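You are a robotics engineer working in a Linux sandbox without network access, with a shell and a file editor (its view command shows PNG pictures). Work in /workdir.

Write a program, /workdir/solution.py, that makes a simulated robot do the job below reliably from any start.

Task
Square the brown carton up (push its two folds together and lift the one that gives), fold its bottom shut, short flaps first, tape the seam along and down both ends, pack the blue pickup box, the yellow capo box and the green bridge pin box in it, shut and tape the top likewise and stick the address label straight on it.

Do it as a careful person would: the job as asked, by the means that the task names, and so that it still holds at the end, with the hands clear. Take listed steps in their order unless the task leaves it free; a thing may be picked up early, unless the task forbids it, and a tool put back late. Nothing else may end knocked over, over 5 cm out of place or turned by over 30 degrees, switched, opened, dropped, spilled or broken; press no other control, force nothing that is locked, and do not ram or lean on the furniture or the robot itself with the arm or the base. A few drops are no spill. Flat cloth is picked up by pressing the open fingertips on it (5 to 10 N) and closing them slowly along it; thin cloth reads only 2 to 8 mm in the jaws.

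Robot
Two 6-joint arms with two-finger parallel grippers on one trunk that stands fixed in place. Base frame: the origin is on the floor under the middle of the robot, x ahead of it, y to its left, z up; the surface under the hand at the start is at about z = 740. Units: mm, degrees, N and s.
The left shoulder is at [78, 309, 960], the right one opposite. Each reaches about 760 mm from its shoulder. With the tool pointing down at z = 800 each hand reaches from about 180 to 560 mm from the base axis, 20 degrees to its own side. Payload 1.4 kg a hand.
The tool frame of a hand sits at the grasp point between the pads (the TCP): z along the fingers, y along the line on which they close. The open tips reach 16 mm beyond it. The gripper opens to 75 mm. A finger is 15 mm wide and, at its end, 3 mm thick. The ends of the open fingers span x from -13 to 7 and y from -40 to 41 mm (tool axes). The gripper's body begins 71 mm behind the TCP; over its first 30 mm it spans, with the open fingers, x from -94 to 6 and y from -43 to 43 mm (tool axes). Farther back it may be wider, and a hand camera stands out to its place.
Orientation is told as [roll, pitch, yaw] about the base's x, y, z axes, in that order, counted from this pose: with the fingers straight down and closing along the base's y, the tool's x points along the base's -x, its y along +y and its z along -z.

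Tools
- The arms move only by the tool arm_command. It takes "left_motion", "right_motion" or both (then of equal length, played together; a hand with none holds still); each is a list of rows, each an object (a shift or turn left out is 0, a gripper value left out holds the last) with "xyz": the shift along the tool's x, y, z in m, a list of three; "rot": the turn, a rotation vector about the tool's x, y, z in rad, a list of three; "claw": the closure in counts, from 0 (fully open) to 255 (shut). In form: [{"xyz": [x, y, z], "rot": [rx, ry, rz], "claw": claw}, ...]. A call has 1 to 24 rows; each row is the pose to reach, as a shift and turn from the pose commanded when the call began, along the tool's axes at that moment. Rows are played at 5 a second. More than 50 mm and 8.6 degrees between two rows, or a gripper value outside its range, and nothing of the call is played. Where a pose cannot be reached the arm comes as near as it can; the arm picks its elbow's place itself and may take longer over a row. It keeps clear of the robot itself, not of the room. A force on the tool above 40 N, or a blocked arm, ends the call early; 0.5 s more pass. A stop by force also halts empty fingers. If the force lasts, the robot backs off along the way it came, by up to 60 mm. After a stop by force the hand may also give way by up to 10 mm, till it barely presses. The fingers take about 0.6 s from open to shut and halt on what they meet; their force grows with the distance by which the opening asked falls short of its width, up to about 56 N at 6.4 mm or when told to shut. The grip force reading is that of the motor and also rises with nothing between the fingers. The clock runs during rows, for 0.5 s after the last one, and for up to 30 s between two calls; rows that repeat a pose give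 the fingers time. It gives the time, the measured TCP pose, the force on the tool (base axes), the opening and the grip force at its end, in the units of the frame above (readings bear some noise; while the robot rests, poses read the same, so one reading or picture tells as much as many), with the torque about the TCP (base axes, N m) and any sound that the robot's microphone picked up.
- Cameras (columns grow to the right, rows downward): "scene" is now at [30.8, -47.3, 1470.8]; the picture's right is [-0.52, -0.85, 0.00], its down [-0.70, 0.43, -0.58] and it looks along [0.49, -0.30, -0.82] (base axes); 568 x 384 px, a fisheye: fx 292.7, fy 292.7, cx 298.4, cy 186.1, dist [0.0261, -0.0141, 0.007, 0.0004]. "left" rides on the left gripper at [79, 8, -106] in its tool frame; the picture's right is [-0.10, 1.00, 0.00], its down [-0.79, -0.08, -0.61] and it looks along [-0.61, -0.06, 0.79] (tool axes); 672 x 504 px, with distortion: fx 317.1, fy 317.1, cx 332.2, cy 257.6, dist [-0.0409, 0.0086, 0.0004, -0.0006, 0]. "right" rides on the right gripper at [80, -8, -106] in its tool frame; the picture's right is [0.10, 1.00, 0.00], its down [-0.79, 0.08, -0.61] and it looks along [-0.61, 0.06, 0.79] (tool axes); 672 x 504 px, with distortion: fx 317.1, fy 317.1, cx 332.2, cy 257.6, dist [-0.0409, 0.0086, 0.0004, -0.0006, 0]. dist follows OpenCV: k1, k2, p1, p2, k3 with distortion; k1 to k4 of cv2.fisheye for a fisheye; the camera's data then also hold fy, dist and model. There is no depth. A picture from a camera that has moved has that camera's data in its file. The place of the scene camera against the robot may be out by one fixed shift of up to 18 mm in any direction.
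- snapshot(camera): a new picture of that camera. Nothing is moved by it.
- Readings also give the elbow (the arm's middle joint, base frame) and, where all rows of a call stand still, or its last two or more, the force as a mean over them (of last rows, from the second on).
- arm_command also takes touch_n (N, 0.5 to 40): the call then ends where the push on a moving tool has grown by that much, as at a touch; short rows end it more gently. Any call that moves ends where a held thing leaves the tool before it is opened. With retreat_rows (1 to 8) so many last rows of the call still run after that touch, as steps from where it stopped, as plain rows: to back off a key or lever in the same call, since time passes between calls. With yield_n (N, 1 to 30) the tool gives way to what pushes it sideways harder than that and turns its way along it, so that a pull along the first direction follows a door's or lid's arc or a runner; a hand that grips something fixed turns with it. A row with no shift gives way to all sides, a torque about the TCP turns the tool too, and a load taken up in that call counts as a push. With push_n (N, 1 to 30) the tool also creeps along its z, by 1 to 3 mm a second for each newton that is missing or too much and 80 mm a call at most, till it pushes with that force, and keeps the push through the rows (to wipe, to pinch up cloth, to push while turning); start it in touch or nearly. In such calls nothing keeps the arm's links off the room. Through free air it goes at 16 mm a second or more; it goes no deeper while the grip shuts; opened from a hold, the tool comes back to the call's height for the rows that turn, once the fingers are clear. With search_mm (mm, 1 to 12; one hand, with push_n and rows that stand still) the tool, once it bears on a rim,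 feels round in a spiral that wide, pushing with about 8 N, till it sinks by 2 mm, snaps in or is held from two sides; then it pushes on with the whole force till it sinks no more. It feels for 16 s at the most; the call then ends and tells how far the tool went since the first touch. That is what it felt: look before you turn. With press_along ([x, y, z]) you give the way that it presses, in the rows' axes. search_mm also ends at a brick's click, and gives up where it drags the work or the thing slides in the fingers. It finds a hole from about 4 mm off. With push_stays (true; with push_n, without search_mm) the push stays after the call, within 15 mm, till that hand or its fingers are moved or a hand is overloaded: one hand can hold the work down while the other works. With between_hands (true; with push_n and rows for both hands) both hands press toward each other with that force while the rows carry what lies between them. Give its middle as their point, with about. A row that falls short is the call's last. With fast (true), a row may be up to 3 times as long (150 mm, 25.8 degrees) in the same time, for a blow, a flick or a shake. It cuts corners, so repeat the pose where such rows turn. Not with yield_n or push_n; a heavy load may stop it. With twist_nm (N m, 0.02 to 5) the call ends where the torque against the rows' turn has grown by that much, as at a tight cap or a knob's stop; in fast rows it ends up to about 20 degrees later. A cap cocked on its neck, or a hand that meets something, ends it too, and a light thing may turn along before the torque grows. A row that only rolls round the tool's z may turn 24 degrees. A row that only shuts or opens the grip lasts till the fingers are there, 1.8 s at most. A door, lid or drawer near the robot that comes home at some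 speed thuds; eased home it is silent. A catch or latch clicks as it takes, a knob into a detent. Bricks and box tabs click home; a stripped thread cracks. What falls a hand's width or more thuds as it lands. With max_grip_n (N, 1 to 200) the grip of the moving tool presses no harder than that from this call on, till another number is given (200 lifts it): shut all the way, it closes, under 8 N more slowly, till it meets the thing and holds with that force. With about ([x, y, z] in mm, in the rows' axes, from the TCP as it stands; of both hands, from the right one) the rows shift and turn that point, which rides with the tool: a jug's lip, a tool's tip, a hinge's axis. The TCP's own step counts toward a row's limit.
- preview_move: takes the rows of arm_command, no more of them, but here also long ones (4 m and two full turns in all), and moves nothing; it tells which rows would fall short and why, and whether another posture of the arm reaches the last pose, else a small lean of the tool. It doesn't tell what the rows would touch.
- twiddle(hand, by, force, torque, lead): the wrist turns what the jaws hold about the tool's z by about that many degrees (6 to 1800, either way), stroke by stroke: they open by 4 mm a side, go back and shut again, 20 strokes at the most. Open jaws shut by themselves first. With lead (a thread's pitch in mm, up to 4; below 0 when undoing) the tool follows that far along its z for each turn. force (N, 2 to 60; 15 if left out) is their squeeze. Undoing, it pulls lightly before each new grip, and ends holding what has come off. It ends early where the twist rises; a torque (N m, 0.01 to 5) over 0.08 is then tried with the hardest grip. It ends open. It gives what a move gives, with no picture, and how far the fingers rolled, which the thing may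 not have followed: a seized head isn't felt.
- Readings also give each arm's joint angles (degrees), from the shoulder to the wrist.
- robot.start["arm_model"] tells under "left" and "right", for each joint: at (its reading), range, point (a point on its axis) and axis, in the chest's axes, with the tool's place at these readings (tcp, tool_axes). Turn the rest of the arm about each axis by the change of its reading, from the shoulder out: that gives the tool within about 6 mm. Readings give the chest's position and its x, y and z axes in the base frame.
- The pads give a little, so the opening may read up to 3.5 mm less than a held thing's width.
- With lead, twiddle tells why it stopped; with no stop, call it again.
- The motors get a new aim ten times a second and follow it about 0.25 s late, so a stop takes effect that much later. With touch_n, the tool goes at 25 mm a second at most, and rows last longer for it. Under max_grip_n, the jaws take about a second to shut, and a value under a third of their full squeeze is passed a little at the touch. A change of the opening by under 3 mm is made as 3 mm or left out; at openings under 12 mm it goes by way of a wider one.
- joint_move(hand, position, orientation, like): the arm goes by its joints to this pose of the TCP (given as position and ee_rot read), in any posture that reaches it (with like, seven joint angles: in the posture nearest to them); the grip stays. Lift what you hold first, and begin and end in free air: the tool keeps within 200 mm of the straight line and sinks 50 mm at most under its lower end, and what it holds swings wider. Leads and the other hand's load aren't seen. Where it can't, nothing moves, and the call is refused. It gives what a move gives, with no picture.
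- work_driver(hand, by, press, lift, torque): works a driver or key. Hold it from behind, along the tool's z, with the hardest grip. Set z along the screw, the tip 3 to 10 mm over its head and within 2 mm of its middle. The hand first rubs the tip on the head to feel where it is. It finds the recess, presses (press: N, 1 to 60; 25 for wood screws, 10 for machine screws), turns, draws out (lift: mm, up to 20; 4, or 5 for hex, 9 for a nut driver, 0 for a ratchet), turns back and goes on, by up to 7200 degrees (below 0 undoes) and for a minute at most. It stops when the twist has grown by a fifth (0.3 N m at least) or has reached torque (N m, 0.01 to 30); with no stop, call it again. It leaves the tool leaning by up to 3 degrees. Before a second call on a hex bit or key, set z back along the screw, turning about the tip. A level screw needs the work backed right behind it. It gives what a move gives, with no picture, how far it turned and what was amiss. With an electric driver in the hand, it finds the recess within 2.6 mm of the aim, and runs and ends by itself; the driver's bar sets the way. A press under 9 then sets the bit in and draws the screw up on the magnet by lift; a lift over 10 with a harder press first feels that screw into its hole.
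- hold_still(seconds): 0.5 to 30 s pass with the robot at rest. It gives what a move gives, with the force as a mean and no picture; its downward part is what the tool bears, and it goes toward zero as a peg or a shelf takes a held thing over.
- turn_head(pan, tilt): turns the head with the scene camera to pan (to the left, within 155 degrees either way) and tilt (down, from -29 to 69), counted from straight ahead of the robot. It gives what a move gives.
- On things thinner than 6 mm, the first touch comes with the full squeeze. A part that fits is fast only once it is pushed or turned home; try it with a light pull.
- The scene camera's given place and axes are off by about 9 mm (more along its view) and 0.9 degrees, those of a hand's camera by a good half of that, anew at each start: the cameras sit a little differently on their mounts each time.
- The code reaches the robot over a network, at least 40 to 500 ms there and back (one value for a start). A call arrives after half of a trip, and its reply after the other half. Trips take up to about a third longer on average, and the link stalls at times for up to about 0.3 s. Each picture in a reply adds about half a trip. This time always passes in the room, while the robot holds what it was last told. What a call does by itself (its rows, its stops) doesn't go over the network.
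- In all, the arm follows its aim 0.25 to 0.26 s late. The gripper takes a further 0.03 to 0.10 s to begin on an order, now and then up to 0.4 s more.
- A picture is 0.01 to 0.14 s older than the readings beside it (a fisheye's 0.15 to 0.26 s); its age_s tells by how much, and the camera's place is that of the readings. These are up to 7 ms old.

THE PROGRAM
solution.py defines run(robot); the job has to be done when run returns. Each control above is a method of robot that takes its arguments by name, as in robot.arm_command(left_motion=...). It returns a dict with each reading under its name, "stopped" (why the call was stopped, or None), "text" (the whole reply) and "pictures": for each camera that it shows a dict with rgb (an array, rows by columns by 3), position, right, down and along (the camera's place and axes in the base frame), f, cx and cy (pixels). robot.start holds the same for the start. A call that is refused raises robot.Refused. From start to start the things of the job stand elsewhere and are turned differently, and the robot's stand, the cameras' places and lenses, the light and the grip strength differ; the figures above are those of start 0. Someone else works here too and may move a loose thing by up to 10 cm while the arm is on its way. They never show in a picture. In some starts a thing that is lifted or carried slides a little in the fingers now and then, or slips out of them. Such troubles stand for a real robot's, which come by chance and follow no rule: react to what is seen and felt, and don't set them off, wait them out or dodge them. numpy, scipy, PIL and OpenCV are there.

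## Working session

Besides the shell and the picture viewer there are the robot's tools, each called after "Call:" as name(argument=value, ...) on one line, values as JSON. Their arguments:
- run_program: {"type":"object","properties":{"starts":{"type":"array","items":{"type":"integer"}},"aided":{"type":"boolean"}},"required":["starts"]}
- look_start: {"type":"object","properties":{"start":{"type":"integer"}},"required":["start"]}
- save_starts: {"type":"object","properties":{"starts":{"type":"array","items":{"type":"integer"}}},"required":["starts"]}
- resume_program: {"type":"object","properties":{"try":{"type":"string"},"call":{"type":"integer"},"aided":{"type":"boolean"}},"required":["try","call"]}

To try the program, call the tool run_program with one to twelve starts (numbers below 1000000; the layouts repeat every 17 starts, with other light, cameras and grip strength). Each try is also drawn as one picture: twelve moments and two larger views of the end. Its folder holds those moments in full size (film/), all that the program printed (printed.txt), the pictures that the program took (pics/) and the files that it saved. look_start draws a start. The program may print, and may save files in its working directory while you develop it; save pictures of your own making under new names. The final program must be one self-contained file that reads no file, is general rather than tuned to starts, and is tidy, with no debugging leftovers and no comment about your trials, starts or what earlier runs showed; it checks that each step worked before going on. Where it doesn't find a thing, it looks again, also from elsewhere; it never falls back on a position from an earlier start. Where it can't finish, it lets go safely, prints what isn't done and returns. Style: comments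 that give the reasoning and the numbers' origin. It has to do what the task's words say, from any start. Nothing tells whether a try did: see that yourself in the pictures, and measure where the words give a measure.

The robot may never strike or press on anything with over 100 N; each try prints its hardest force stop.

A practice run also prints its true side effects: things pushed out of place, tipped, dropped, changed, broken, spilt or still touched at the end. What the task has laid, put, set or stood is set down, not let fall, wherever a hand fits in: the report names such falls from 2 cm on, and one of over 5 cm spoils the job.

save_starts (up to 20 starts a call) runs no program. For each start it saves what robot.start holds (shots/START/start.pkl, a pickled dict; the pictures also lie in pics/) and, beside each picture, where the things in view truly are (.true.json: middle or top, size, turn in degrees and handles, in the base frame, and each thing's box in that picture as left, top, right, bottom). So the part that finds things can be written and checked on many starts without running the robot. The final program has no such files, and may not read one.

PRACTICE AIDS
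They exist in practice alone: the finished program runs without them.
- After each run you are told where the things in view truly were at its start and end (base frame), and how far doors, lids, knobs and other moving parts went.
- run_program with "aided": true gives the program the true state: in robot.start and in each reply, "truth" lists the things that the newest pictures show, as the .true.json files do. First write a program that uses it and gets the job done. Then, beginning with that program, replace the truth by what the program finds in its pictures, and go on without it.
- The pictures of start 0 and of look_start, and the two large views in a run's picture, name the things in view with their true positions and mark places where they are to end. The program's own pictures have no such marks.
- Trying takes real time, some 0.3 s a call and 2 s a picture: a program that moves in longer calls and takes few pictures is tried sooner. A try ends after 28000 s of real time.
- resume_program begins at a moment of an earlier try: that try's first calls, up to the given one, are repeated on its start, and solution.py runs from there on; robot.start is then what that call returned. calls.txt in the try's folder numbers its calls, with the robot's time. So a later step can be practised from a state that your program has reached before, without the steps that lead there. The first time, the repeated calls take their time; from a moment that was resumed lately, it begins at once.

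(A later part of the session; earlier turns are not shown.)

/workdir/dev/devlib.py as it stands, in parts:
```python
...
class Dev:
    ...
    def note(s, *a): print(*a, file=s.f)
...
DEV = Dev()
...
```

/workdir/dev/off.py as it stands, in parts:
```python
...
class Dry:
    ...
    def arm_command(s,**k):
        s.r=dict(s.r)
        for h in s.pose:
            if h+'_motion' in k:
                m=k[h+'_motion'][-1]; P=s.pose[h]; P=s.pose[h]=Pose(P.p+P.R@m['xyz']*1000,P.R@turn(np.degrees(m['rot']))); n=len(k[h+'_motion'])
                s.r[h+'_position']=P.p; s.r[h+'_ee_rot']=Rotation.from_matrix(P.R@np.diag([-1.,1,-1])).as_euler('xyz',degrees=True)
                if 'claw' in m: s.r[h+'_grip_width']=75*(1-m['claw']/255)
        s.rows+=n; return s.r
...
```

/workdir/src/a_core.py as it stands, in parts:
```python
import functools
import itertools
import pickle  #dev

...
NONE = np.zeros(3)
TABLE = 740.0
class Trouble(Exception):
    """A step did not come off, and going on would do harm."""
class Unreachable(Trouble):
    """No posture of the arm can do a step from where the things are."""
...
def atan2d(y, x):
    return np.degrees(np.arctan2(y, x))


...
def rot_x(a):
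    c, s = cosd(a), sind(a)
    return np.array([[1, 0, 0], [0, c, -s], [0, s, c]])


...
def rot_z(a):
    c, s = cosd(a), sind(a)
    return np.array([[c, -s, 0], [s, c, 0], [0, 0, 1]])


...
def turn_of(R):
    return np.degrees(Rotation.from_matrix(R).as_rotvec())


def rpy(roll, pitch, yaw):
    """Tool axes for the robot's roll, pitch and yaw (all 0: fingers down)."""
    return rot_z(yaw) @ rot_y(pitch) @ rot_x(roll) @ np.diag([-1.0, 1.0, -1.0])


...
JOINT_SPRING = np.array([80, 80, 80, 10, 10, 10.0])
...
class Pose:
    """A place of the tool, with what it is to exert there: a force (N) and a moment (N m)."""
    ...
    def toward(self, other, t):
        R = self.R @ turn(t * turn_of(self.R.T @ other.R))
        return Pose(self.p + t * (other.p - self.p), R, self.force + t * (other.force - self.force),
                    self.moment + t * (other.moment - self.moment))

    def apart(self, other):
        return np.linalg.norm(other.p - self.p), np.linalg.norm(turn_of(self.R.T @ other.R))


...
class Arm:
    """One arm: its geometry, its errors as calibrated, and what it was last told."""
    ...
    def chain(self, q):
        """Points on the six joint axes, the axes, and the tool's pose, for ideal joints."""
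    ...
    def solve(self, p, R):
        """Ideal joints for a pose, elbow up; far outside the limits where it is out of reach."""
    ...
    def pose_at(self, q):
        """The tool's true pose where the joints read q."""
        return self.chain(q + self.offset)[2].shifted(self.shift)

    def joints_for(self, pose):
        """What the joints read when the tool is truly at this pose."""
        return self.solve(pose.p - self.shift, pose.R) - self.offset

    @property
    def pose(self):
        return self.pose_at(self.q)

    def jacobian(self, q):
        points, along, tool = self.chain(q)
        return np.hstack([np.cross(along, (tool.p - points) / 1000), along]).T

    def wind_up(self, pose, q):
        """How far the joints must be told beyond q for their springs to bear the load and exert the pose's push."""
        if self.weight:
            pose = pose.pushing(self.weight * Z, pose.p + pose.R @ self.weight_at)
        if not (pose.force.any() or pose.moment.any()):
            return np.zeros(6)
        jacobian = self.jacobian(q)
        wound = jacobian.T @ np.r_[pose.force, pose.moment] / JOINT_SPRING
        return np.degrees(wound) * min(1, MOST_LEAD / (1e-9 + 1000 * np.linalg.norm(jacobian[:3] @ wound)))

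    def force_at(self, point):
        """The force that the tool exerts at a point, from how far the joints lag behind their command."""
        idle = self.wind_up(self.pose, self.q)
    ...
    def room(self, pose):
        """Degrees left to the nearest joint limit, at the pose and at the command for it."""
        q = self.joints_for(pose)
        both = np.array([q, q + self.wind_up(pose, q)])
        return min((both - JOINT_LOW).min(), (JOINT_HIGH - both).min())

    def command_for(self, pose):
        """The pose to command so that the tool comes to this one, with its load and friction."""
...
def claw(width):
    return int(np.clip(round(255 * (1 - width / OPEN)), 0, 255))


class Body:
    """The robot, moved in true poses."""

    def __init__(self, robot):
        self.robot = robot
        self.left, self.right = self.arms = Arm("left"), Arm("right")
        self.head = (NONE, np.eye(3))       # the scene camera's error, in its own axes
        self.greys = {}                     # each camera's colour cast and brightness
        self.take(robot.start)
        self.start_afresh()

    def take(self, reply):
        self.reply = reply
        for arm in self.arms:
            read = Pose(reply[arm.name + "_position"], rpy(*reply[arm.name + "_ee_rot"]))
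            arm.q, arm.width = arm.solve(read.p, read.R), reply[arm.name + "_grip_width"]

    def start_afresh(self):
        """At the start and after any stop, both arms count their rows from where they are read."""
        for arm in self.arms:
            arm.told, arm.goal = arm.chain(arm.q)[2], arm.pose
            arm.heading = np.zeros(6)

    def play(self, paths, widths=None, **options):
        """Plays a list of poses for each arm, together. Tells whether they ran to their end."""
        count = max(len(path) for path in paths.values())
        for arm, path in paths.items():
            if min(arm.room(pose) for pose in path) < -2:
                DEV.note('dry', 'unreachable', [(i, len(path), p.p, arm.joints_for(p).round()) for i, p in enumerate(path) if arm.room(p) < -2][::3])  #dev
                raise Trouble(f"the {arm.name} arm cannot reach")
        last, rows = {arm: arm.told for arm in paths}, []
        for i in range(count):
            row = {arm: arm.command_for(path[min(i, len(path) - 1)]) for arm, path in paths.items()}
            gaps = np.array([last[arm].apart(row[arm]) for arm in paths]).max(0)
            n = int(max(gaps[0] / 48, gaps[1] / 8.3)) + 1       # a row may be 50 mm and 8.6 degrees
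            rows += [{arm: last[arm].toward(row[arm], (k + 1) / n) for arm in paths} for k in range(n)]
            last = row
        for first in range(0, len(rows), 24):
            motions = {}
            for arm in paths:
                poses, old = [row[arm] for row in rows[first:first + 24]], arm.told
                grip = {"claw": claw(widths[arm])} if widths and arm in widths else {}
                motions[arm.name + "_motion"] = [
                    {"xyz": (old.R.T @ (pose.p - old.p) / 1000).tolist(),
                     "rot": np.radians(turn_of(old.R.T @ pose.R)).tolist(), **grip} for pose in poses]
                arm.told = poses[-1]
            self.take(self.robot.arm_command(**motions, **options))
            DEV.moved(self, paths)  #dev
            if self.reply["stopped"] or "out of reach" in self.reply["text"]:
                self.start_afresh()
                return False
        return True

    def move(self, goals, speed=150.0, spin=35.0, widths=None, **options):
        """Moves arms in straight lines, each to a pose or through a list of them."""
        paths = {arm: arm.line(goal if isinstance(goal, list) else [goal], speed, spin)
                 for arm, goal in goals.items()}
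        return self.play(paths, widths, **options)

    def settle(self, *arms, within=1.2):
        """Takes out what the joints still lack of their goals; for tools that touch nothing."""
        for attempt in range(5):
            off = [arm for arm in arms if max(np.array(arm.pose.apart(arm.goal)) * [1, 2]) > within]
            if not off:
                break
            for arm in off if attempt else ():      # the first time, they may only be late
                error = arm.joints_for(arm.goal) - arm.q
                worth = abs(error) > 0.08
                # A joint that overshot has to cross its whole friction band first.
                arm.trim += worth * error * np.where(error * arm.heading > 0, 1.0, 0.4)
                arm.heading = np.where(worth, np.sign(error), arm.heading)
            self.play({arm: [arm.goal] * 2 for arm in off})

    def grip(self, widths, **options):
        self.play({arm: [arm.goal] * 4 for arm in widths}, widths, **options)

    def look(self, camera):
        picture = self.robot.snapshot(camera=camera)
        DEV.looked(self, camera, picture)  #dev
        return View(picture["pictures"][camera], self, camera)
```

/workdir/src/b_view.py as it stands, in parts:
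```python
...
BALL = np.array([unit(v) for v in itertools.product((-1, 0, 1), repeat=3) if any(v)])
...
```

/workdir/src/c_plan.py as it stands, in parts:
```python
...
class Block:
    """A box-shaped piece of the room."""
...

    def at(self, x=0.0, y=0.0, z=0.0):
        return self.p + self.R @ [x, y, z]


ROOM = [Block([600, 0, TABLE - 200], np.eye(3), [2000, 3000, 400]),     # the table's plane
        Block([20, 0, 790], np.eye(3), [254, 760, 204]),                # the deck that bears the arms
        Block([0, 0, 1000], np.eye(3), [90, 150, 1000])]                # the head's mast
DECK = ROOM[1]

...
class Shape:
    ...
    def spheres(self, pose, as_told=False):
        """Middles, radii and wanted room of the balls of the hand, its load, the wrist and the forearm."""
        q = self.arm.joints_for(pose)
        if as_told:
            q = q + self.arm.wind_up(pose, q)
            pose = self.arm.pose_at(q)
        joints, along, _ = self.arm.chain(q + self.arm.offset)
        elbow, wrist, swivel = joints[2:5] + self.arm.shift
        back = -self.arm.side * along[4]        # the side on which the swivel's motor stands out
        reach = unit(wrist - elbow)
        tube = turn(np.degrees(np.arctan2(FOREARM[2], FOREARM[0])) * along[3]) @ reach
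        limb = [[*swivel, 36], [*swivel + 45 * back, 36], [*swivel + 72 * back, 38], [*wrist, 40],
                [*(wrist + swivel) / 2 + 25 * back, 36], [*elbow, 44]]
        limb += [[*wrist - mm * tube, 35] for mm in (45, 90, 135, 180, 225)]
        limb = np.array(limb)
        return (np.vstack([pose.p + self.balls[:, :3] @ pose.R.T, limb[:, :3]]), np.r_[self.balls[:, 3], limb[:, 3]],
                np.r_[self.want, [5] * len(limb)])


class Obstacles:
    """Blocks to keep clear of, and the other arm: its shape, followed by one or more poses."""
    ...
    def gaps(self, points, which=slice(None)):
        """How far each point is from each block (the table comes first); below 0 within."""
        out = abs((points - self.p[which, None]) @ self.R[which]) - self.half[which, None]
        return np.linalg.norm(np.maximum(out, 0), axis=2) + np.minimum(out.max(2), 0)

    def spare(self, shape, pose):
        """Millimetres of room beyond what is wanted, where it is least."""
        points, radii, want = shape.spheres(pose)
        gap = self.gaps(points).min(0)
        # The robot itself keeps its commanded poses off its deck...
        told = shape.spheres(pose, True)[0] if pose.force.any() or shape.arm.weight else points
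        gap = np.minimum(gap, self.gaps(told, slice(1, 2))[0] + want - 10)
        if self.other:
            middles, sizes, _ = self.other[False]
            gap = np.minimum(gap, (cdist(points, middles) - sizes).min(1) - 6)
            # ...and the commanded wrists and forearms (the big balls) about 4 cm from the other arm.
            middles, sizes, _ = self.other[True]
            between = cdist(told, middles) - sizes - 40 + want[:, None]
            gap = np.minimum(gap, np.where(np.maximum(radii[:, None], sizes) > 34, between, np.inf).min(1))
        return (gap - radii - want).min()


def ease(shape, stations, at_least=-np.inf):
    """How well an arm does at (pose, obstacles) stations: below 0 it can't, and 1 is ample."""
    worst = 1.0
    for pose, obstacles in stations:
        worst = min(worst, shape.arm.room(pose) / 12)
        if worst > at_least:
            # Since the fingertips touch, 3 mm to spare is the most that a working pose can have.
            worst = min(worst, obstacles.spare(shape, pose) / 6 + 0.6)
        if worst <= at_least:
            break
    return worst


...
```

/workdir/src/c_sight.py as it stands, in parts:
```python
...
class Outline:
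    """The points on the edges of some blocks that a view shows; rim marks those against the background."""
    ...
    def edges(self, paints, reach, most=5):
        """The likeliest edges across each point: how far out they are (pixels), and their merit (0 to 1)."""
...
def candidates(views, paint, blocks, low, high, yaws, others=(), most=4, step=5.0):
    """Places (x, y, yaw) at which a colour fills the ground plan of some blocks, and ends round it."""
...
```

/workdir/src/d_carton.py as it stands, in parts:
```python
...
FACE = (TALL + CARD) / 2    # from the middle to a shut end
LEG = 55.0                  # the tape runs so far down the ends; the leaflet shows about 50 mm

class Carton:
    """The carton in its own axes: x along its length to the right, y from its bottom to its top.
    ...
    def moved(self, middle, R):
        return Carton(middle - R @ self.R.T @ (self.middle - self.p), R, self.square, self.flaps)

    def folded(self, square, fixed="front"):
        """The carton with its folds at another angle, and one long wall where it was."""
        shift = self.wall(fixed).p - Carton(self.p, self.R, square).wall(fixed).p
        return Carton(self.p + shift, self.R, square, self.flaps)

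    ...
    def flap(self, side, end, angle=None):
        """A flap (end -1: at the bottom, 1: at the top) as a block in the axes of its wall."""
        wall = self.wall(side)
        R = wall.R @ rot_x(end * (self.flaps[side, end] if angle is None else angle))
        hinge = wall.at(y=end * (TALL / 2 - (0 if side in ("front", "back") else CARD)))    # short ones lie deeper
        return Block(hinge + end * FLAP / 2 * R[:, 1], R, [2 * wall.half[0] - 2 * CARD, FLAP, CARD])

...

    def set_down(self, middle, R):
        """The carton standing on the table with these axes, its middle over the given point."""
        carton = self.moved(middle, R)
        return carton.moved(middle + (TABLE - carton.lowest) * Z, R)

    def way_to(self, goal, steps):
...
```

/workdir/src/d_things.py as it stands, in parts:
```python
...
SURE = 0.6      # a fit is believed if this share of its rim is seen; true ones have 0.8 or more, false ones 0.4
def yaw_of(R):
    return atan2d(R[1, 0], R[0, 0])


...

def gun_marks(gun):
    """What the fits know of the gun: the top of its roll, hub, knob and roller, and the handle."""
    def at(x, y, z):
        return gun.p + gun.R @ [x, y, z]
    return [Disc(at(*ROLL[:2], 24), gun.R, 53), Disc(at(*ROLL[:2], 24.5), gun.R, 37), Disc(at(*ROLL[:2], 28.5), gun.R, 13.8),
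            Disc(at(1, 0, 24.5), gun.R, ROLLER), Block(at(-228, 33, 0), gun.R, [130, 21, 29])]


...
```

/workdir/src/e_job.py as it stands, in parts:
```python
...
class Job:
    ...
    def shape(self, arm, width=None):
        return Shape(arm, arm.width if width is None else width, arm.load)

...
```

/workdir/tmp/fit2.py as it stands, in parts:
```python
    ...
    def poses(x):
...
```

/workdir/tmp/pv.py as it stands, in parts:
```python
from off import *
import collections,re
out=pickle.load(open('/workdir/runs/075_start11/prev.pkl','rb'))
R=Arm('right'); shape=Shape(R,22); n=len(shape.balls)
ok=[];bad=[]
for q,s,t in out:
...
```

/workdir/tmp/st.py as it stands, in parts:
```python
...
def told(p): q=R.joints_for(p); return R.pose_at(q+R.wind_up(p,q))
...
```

```bash
cd /workdir && cp -r src src_old && python3 - <<'E'
p='src/a_core.py'; s=open(p).read()
s=s.replace('''import functools
import itertools
''','''import collections
import functools
import itertools
''')
old=s[s.index('class Body:'):s.index('    def move(self, goals')]
new='''class Body:
    """The robot, moved in true poses."""

    def __init__(self, robot):
        self.robot = robot
        self.left, self.right = self.arms = Arm("left"), Arm("right")
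        self.head = (NONE, np.eye(3))       # the scene camera's error, in its own axes
        self.greys = {}                     # each camera's colour cast and brightness
        self.heard = []
        self.take(robot.start)
        self.start_afresh()
        self.adrift = False                 # whether the commanded poses are known only roughly

    def take(self, reply):
        self.reply = reply
        for arm in self.arms:
            read = Pose(reply[arm.name + "_position"], rpy(*reply[arm.name + "_ee_rot"]))
            arm.q, arm.width = arm.solve(read.p, read.R), reply[arm.name + "_grip_width"]
        for line in reply["text"].splitlines():
            if line.startswith("heard: "):
                self.heard += line[7:].split(", ")

    def start_afresh(self):
        """At the start and after any stop, both arms count their rows from where they are read."""
        self.adrift = True
        for arm in self.arms:
            arm.told, arm.goal = arm.chain(arm.q)[2], arm.pose
            arm.heading, arm.trim = np.zeros(6), np.zeros(6)

    def pin_down(self):
        """Makes the commanded poses certain again by giving them outright; for hands in free air."""
        for arm in self.arms if self.adrift else ():
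            position, angles = self.reply[arm.name + "_position"], self.reply[arm.name + "_ee_rot"]
            self.take(self.robot.joint_move(hand=arm.name, position=list(position), orientation=list(angles),
                                            like=list(self.reply[arm.name + "_joint angles"])))
            DEV.note('pinned', arm.name, arm.told.p - position, arm.chain(arm.q)[2].p - position)  #dev
            arm.told, arm.goal = Pose(position, rpy(*angles)), arm.pose
        self.adrift = False

    def play(self, paths, widths=None, **options):
        """Plays a list of poses for each arm, together."""
        for arm, path in paths.items():
            if min(arm.room(pose) for pose in path) < -2:
                DEV.note('dry', 'unreachable', [(i, len(path), p.p, arm.joints_for(p).round()) for i, p in enumerate(path) if arm.room(p) < -2][::3])  #dev
                raise Unreachable(f"the {arm.name} arm cannot reach")
        aims = [{arm: arm.command_for(path[min(i, len(path) - 1)]) for arm, path in paths.items()}
                for i in range(max(map(len, paths.values())))]
        while aims:
            aims = self.send(aims, widths or {}, options)

    def send(self, aims, widths, options):
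        """Makes one call toward the aims, which are poses to command, and returns those that are left."""
        last, motions = {arm: arm.told for arm in aims[0]}, collections.defaultdict(list)
        for _ in range(24):
            mm, degrees = np.max([last[arm].apart(aim) for arm, aim in aims[0].items()], 0)
            parts = int(max(mm / 48, degrees / 8.3)) + 1        # a row may be 50 mm and 8.6 degrees
            last = {arm: last[arm].toward(aim, 1 / parts) for arm, aim in aims[0].items()}
            for arm, pose in last.items():
                motions[arm.name + "_motion"].append(
                    {"xyz": (arm.told.R.T @ (pose.p - arm.told.p) / 1000).tolist(),
                     "rot": np.radians(turn_of(arm.told.R.T @ pose.R)).tolist(),
                     **({"claw": claw(widths[arm])} if arm in widths else {})})
            aims = aims[parts == 1:]
            if not aims:
                break
        self.take(self.robot.arm_command(**motions, **options))
        for arm, pose in last.items():
            arm.told = pose
        DEV.moved(self, last)  #dev
        stopped = self.reply["stopped"]
        if stopped and "left the tool" in stopped and all(arm.load is None for arm in last):
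            # A flap has slid from between the fingers, which does no harm.
            wanted, self.adrift = {arm: arm.told for arm in self.arms}, True
            for arm in self.arms:
                arm.told = arm.chain(arm.q)[2]
            return [wanted] + [{**wanted, **aim} for aim in aims]
        if stopped or "out of reach" in self.reply["text"]:
            self.start_afresh()
            for arm in () if stopped else self.arms:
                # The command is now some way short of a row. The motors' torque tells about where.
                wrench = np.r_[self.reply[arm.name + "_contact_force"], self.reply[arm.name + "_wrist_torque"]]
                arm.told = arm.chain(arm.q - np.degrees(arm.jacobian(arm.q).T @ wrench / JOINT_SPRING))[2]
            raise Trouble(stopped or "an arm fell short")
        return aims

'''
s=s.replace(old,new).replace("        return self.play(paths, widths, **options)","        self.play(paths, widths, **options)")
open(p,'w').write(s)

p='src/c_plan.py'; s=open(p).read()
s=s.replace('''        """Middles, radii and wanted room of the balls of the hand, its load, the wrist and the forearm."""
        q = self.arm.joints_for(pose)
        if as_told:
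            q = q + self.arm.wind_up(pose, q)
            pose = self.arm.pose_at(q)
        joints, along, _ = self.arm.chain(q + self.arm.offset)
        elbow, wrist, swivel = joints[2:5] + self.arm.shift
''','''        """Middles, radii and wanted room of the balls of the hand, its load, the wrist and the forearm.

        as_told gives them as the robot itself reckons them: at the commanded pose, and uncalibrated.
        """
        q = self.arm.joints_for(pose)
        if as_told:
            joints, along, pose = self.arm.chain(q + self.arm.wind_up(pose, q))
        else:
            joints, along, _ = self.arm.chain(q + self.arm.offset)
            joints = joints + self.arm.shift
        elbow, wrist, swivel = joints[2:5]
''')
s=s.replace("        told = shape.spheres(pose, True)[0] if pose.force.any() or shape.arm.weight else points\n","        told = shape.spheres(pose, True)[0]\n")
s=s.replace('''    def at(self, x=0.0, y=0.0, z=0.0):
        return self.p + self.R @ [x, y, z]

''','''    def at(self, x=0.0, y=0.0, z=0.0):
        return self.p + self.R @ [x, y, z]

    def skin(self):
        """Its corners, and the middles of its edges and faces."""
        return self.p + (np.sign(BALL) * self.half) @ self.R.T

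''')
s=s.replace('''def ease(shape''','''def room_between(some, others):
    """The least distance between two sets of blocks, as far as their skin points tell."""
    return min(Obstacles(a).gaps(np.vstack([block.skin() for block in b]), slice(len(ROOM), None)).min()
               for a, b in ((some, others), (others, some)))


def ease(shape''')
open(p,'w').write(s)

p='src/d_carton.py'; s=open(p).read()
s=s.replace('''    def set_down(self, middle, R):
        """The carton standing on the table with these axes, its middle over the given point."""
        carton = self.moved(middle, R)
        return carton.moved(middle + (TABLE - carton.lowest) * Z, R)
''','''    @property
    def roll(self):
        """LYING, BOTTOM_UP, ON_BACK or UPRIGHT."""
        return 90 * round(atan2d(self.R[2, 1], self.R[2, 2]) / 90) % 360

    def set_down(self, middle, R, above=0.0):
        """The carton standing on the table with these axes, its middle over the given point."""
        middle = np.array([middle[0], middle[1], 0.0])
        return self.moved(middle + (TABLE + above - self.moved(middle, R).lowest) * Z, R)

    def placed(self, x, y, yaw, roll=None):
        return self.set_down((x, y), rot_z(yaw) @ rot_x(self.roll if roll is None else roll))
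''')
s=s.replace("LEG = 55.0 ","LYING, UPRIGHT, ON_BACK, BOTTOM_UP = 0, 90, 180, 270     # its roll about its length; it comes lying on its front\nLEG = 55.0 ")
open(p,'w').write(s)

p='src/d_things.py'; s=open(p).read()
s=s.replace('''def gun_marks(gun):''','''def loose_flaps(carton, taped):
    """The flaps that are neither taped down nor under the carton."""
    return [key for key in carton.flaps if key[1] not in taped and carton.flap(*key).p[2] > TABLE + 45]


def fit_carton(views, like, taped, others, wide):
    """The carton near the one given, up to about wide mm and half as many degrees off; and its share."""
    flaps = loose_flaps(like, taped)

    def carton(x):
        bent = Carton(like.p, like.R, x[4], {**like.flaps, **dict(zip(flaps, x[5:]))})
        return bent.set_down(x[:2], rot_z(x[2]) @ rot_x(like.roll), x[3])

    shear = 0.2 if like.square < 8 else 1.0 if taped else 0.6 * wide
    x, share = fit(lambda x: carton(x).blocks(), [*like.middle[:2], yaw_of(like.R), 0, like.square, *map(like.flaps.get, flaps)],
                   [wide, wide, wide / 2.5, 1.5, shear] + [4] * len(flaps), views, ["card"], others, 12)
    return carton(x), share


def flap_angle(views, carton, key, others):
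    """The angle at which a flap's edges show best; where little shows, it stays as expected."""
    def merit(angle):
        blocks = carton.bent({key: angle}).blocks()
        outlines = [Outline(view, blocks, others, 12, 4 + list(carton.flaps).index(key)) for view in views]
        # An upright flap's side edges run along those of its neighbours, and so tell less than its tip.
        return sum(np.where(abs(o.local[:, 0]) < 1, 1, 0.3) @ np.log((STRAY + o.edges(["card"], 3, 1)[1][:, 0]) / 0.15)
                   for o in outlines if len(o.block)) - abs(angle - carton.flaps[key]) / 15
    return max(np.arange(-12.0, 101, 4), key=merit)


def find_carton(views, likes, taped, others):
    """The carton, in one of the states that are expected, else shifted or rolled over."""
    def refined(like, wide):
        carton, share = fit_carton(views, like, taped, others, wide)
        if share > 0.3:
            for key in loose_flaps(carton, taped):
                if key[1] == carton.upper_end and carton.roll in (UPRIGHT, BOTTOM_UP):
                    carton = carton.bent({key: flap_angle(views, carton, key, others)})
            carton, share = fit_carton(views, carton, taped, others, 5)
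        DEV.note('carton', round(share, 2), carton.middle, carton.roll)  #dev
        return carton, share

    def elsewhere(like):
        skin = (np.vstack([block.skin() for block in like.blocks()]) - like.middle) @ rot_z(yaw_of(like.R))
        plan = [Block([0, 0, like.middle[2]], np.eye(3), 2 * np.percentile(abs(skin), 95, axis=0))]
        return [like.placed(*place) for place in candidates(views, "card", plan, (200, -450), (680, 150), np.arange(-135, -30, 9), others, 2)]

    def guesses():
        yield from likes
        for like in likes:
            yield from elsewhere(like)
        last = likes[-1]
        if last.roll == LYING and not taped:
            yield from (guess for square in (2, 30, 55, 80) for guess in elsewhere(last.folded(square)))
        if last.square > 50:
            yield from (guess for roll in (90, 180, 270) for guess in elsewhere(last.placed(0, 0, -90, last.roll + roll)))

    best = (None, 0.0)
    for guess in guesses():
        best = max(best, refined(guess, 10), key=lambda found: found[1])
        if best[1] > 0.8:
            break
    return best[0] if best[1] > SURE else None


def gun_marks(gun):''')
open(p,'w').write(s)
E
sed -n '/^def calibrate/,/^    return spots/p' src/b_view.py | tail -3; grep -n "def gun_in_tool" -A5 src/d_gun.py
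```

```text
        P, R = cameras(x)
    DEV.note('calib', x[:36].round(2).tolist(), 'play', x[36:].reshape(n, 6).std(0).round(2), m, np.bincount(picture))  #dev
    return spots, np.median(np.linalg.norm(miss, axis=1))
17:def gun_in_tool(slant):
18-    """The gun's pose in the frame of the tool that holds it, the camera toward its head."""
19-    R = (rot_z(180) @ rpy(0, slant, 0)).T
20-    return Pose(-R @ HANDLE, R)
21-
22-
```

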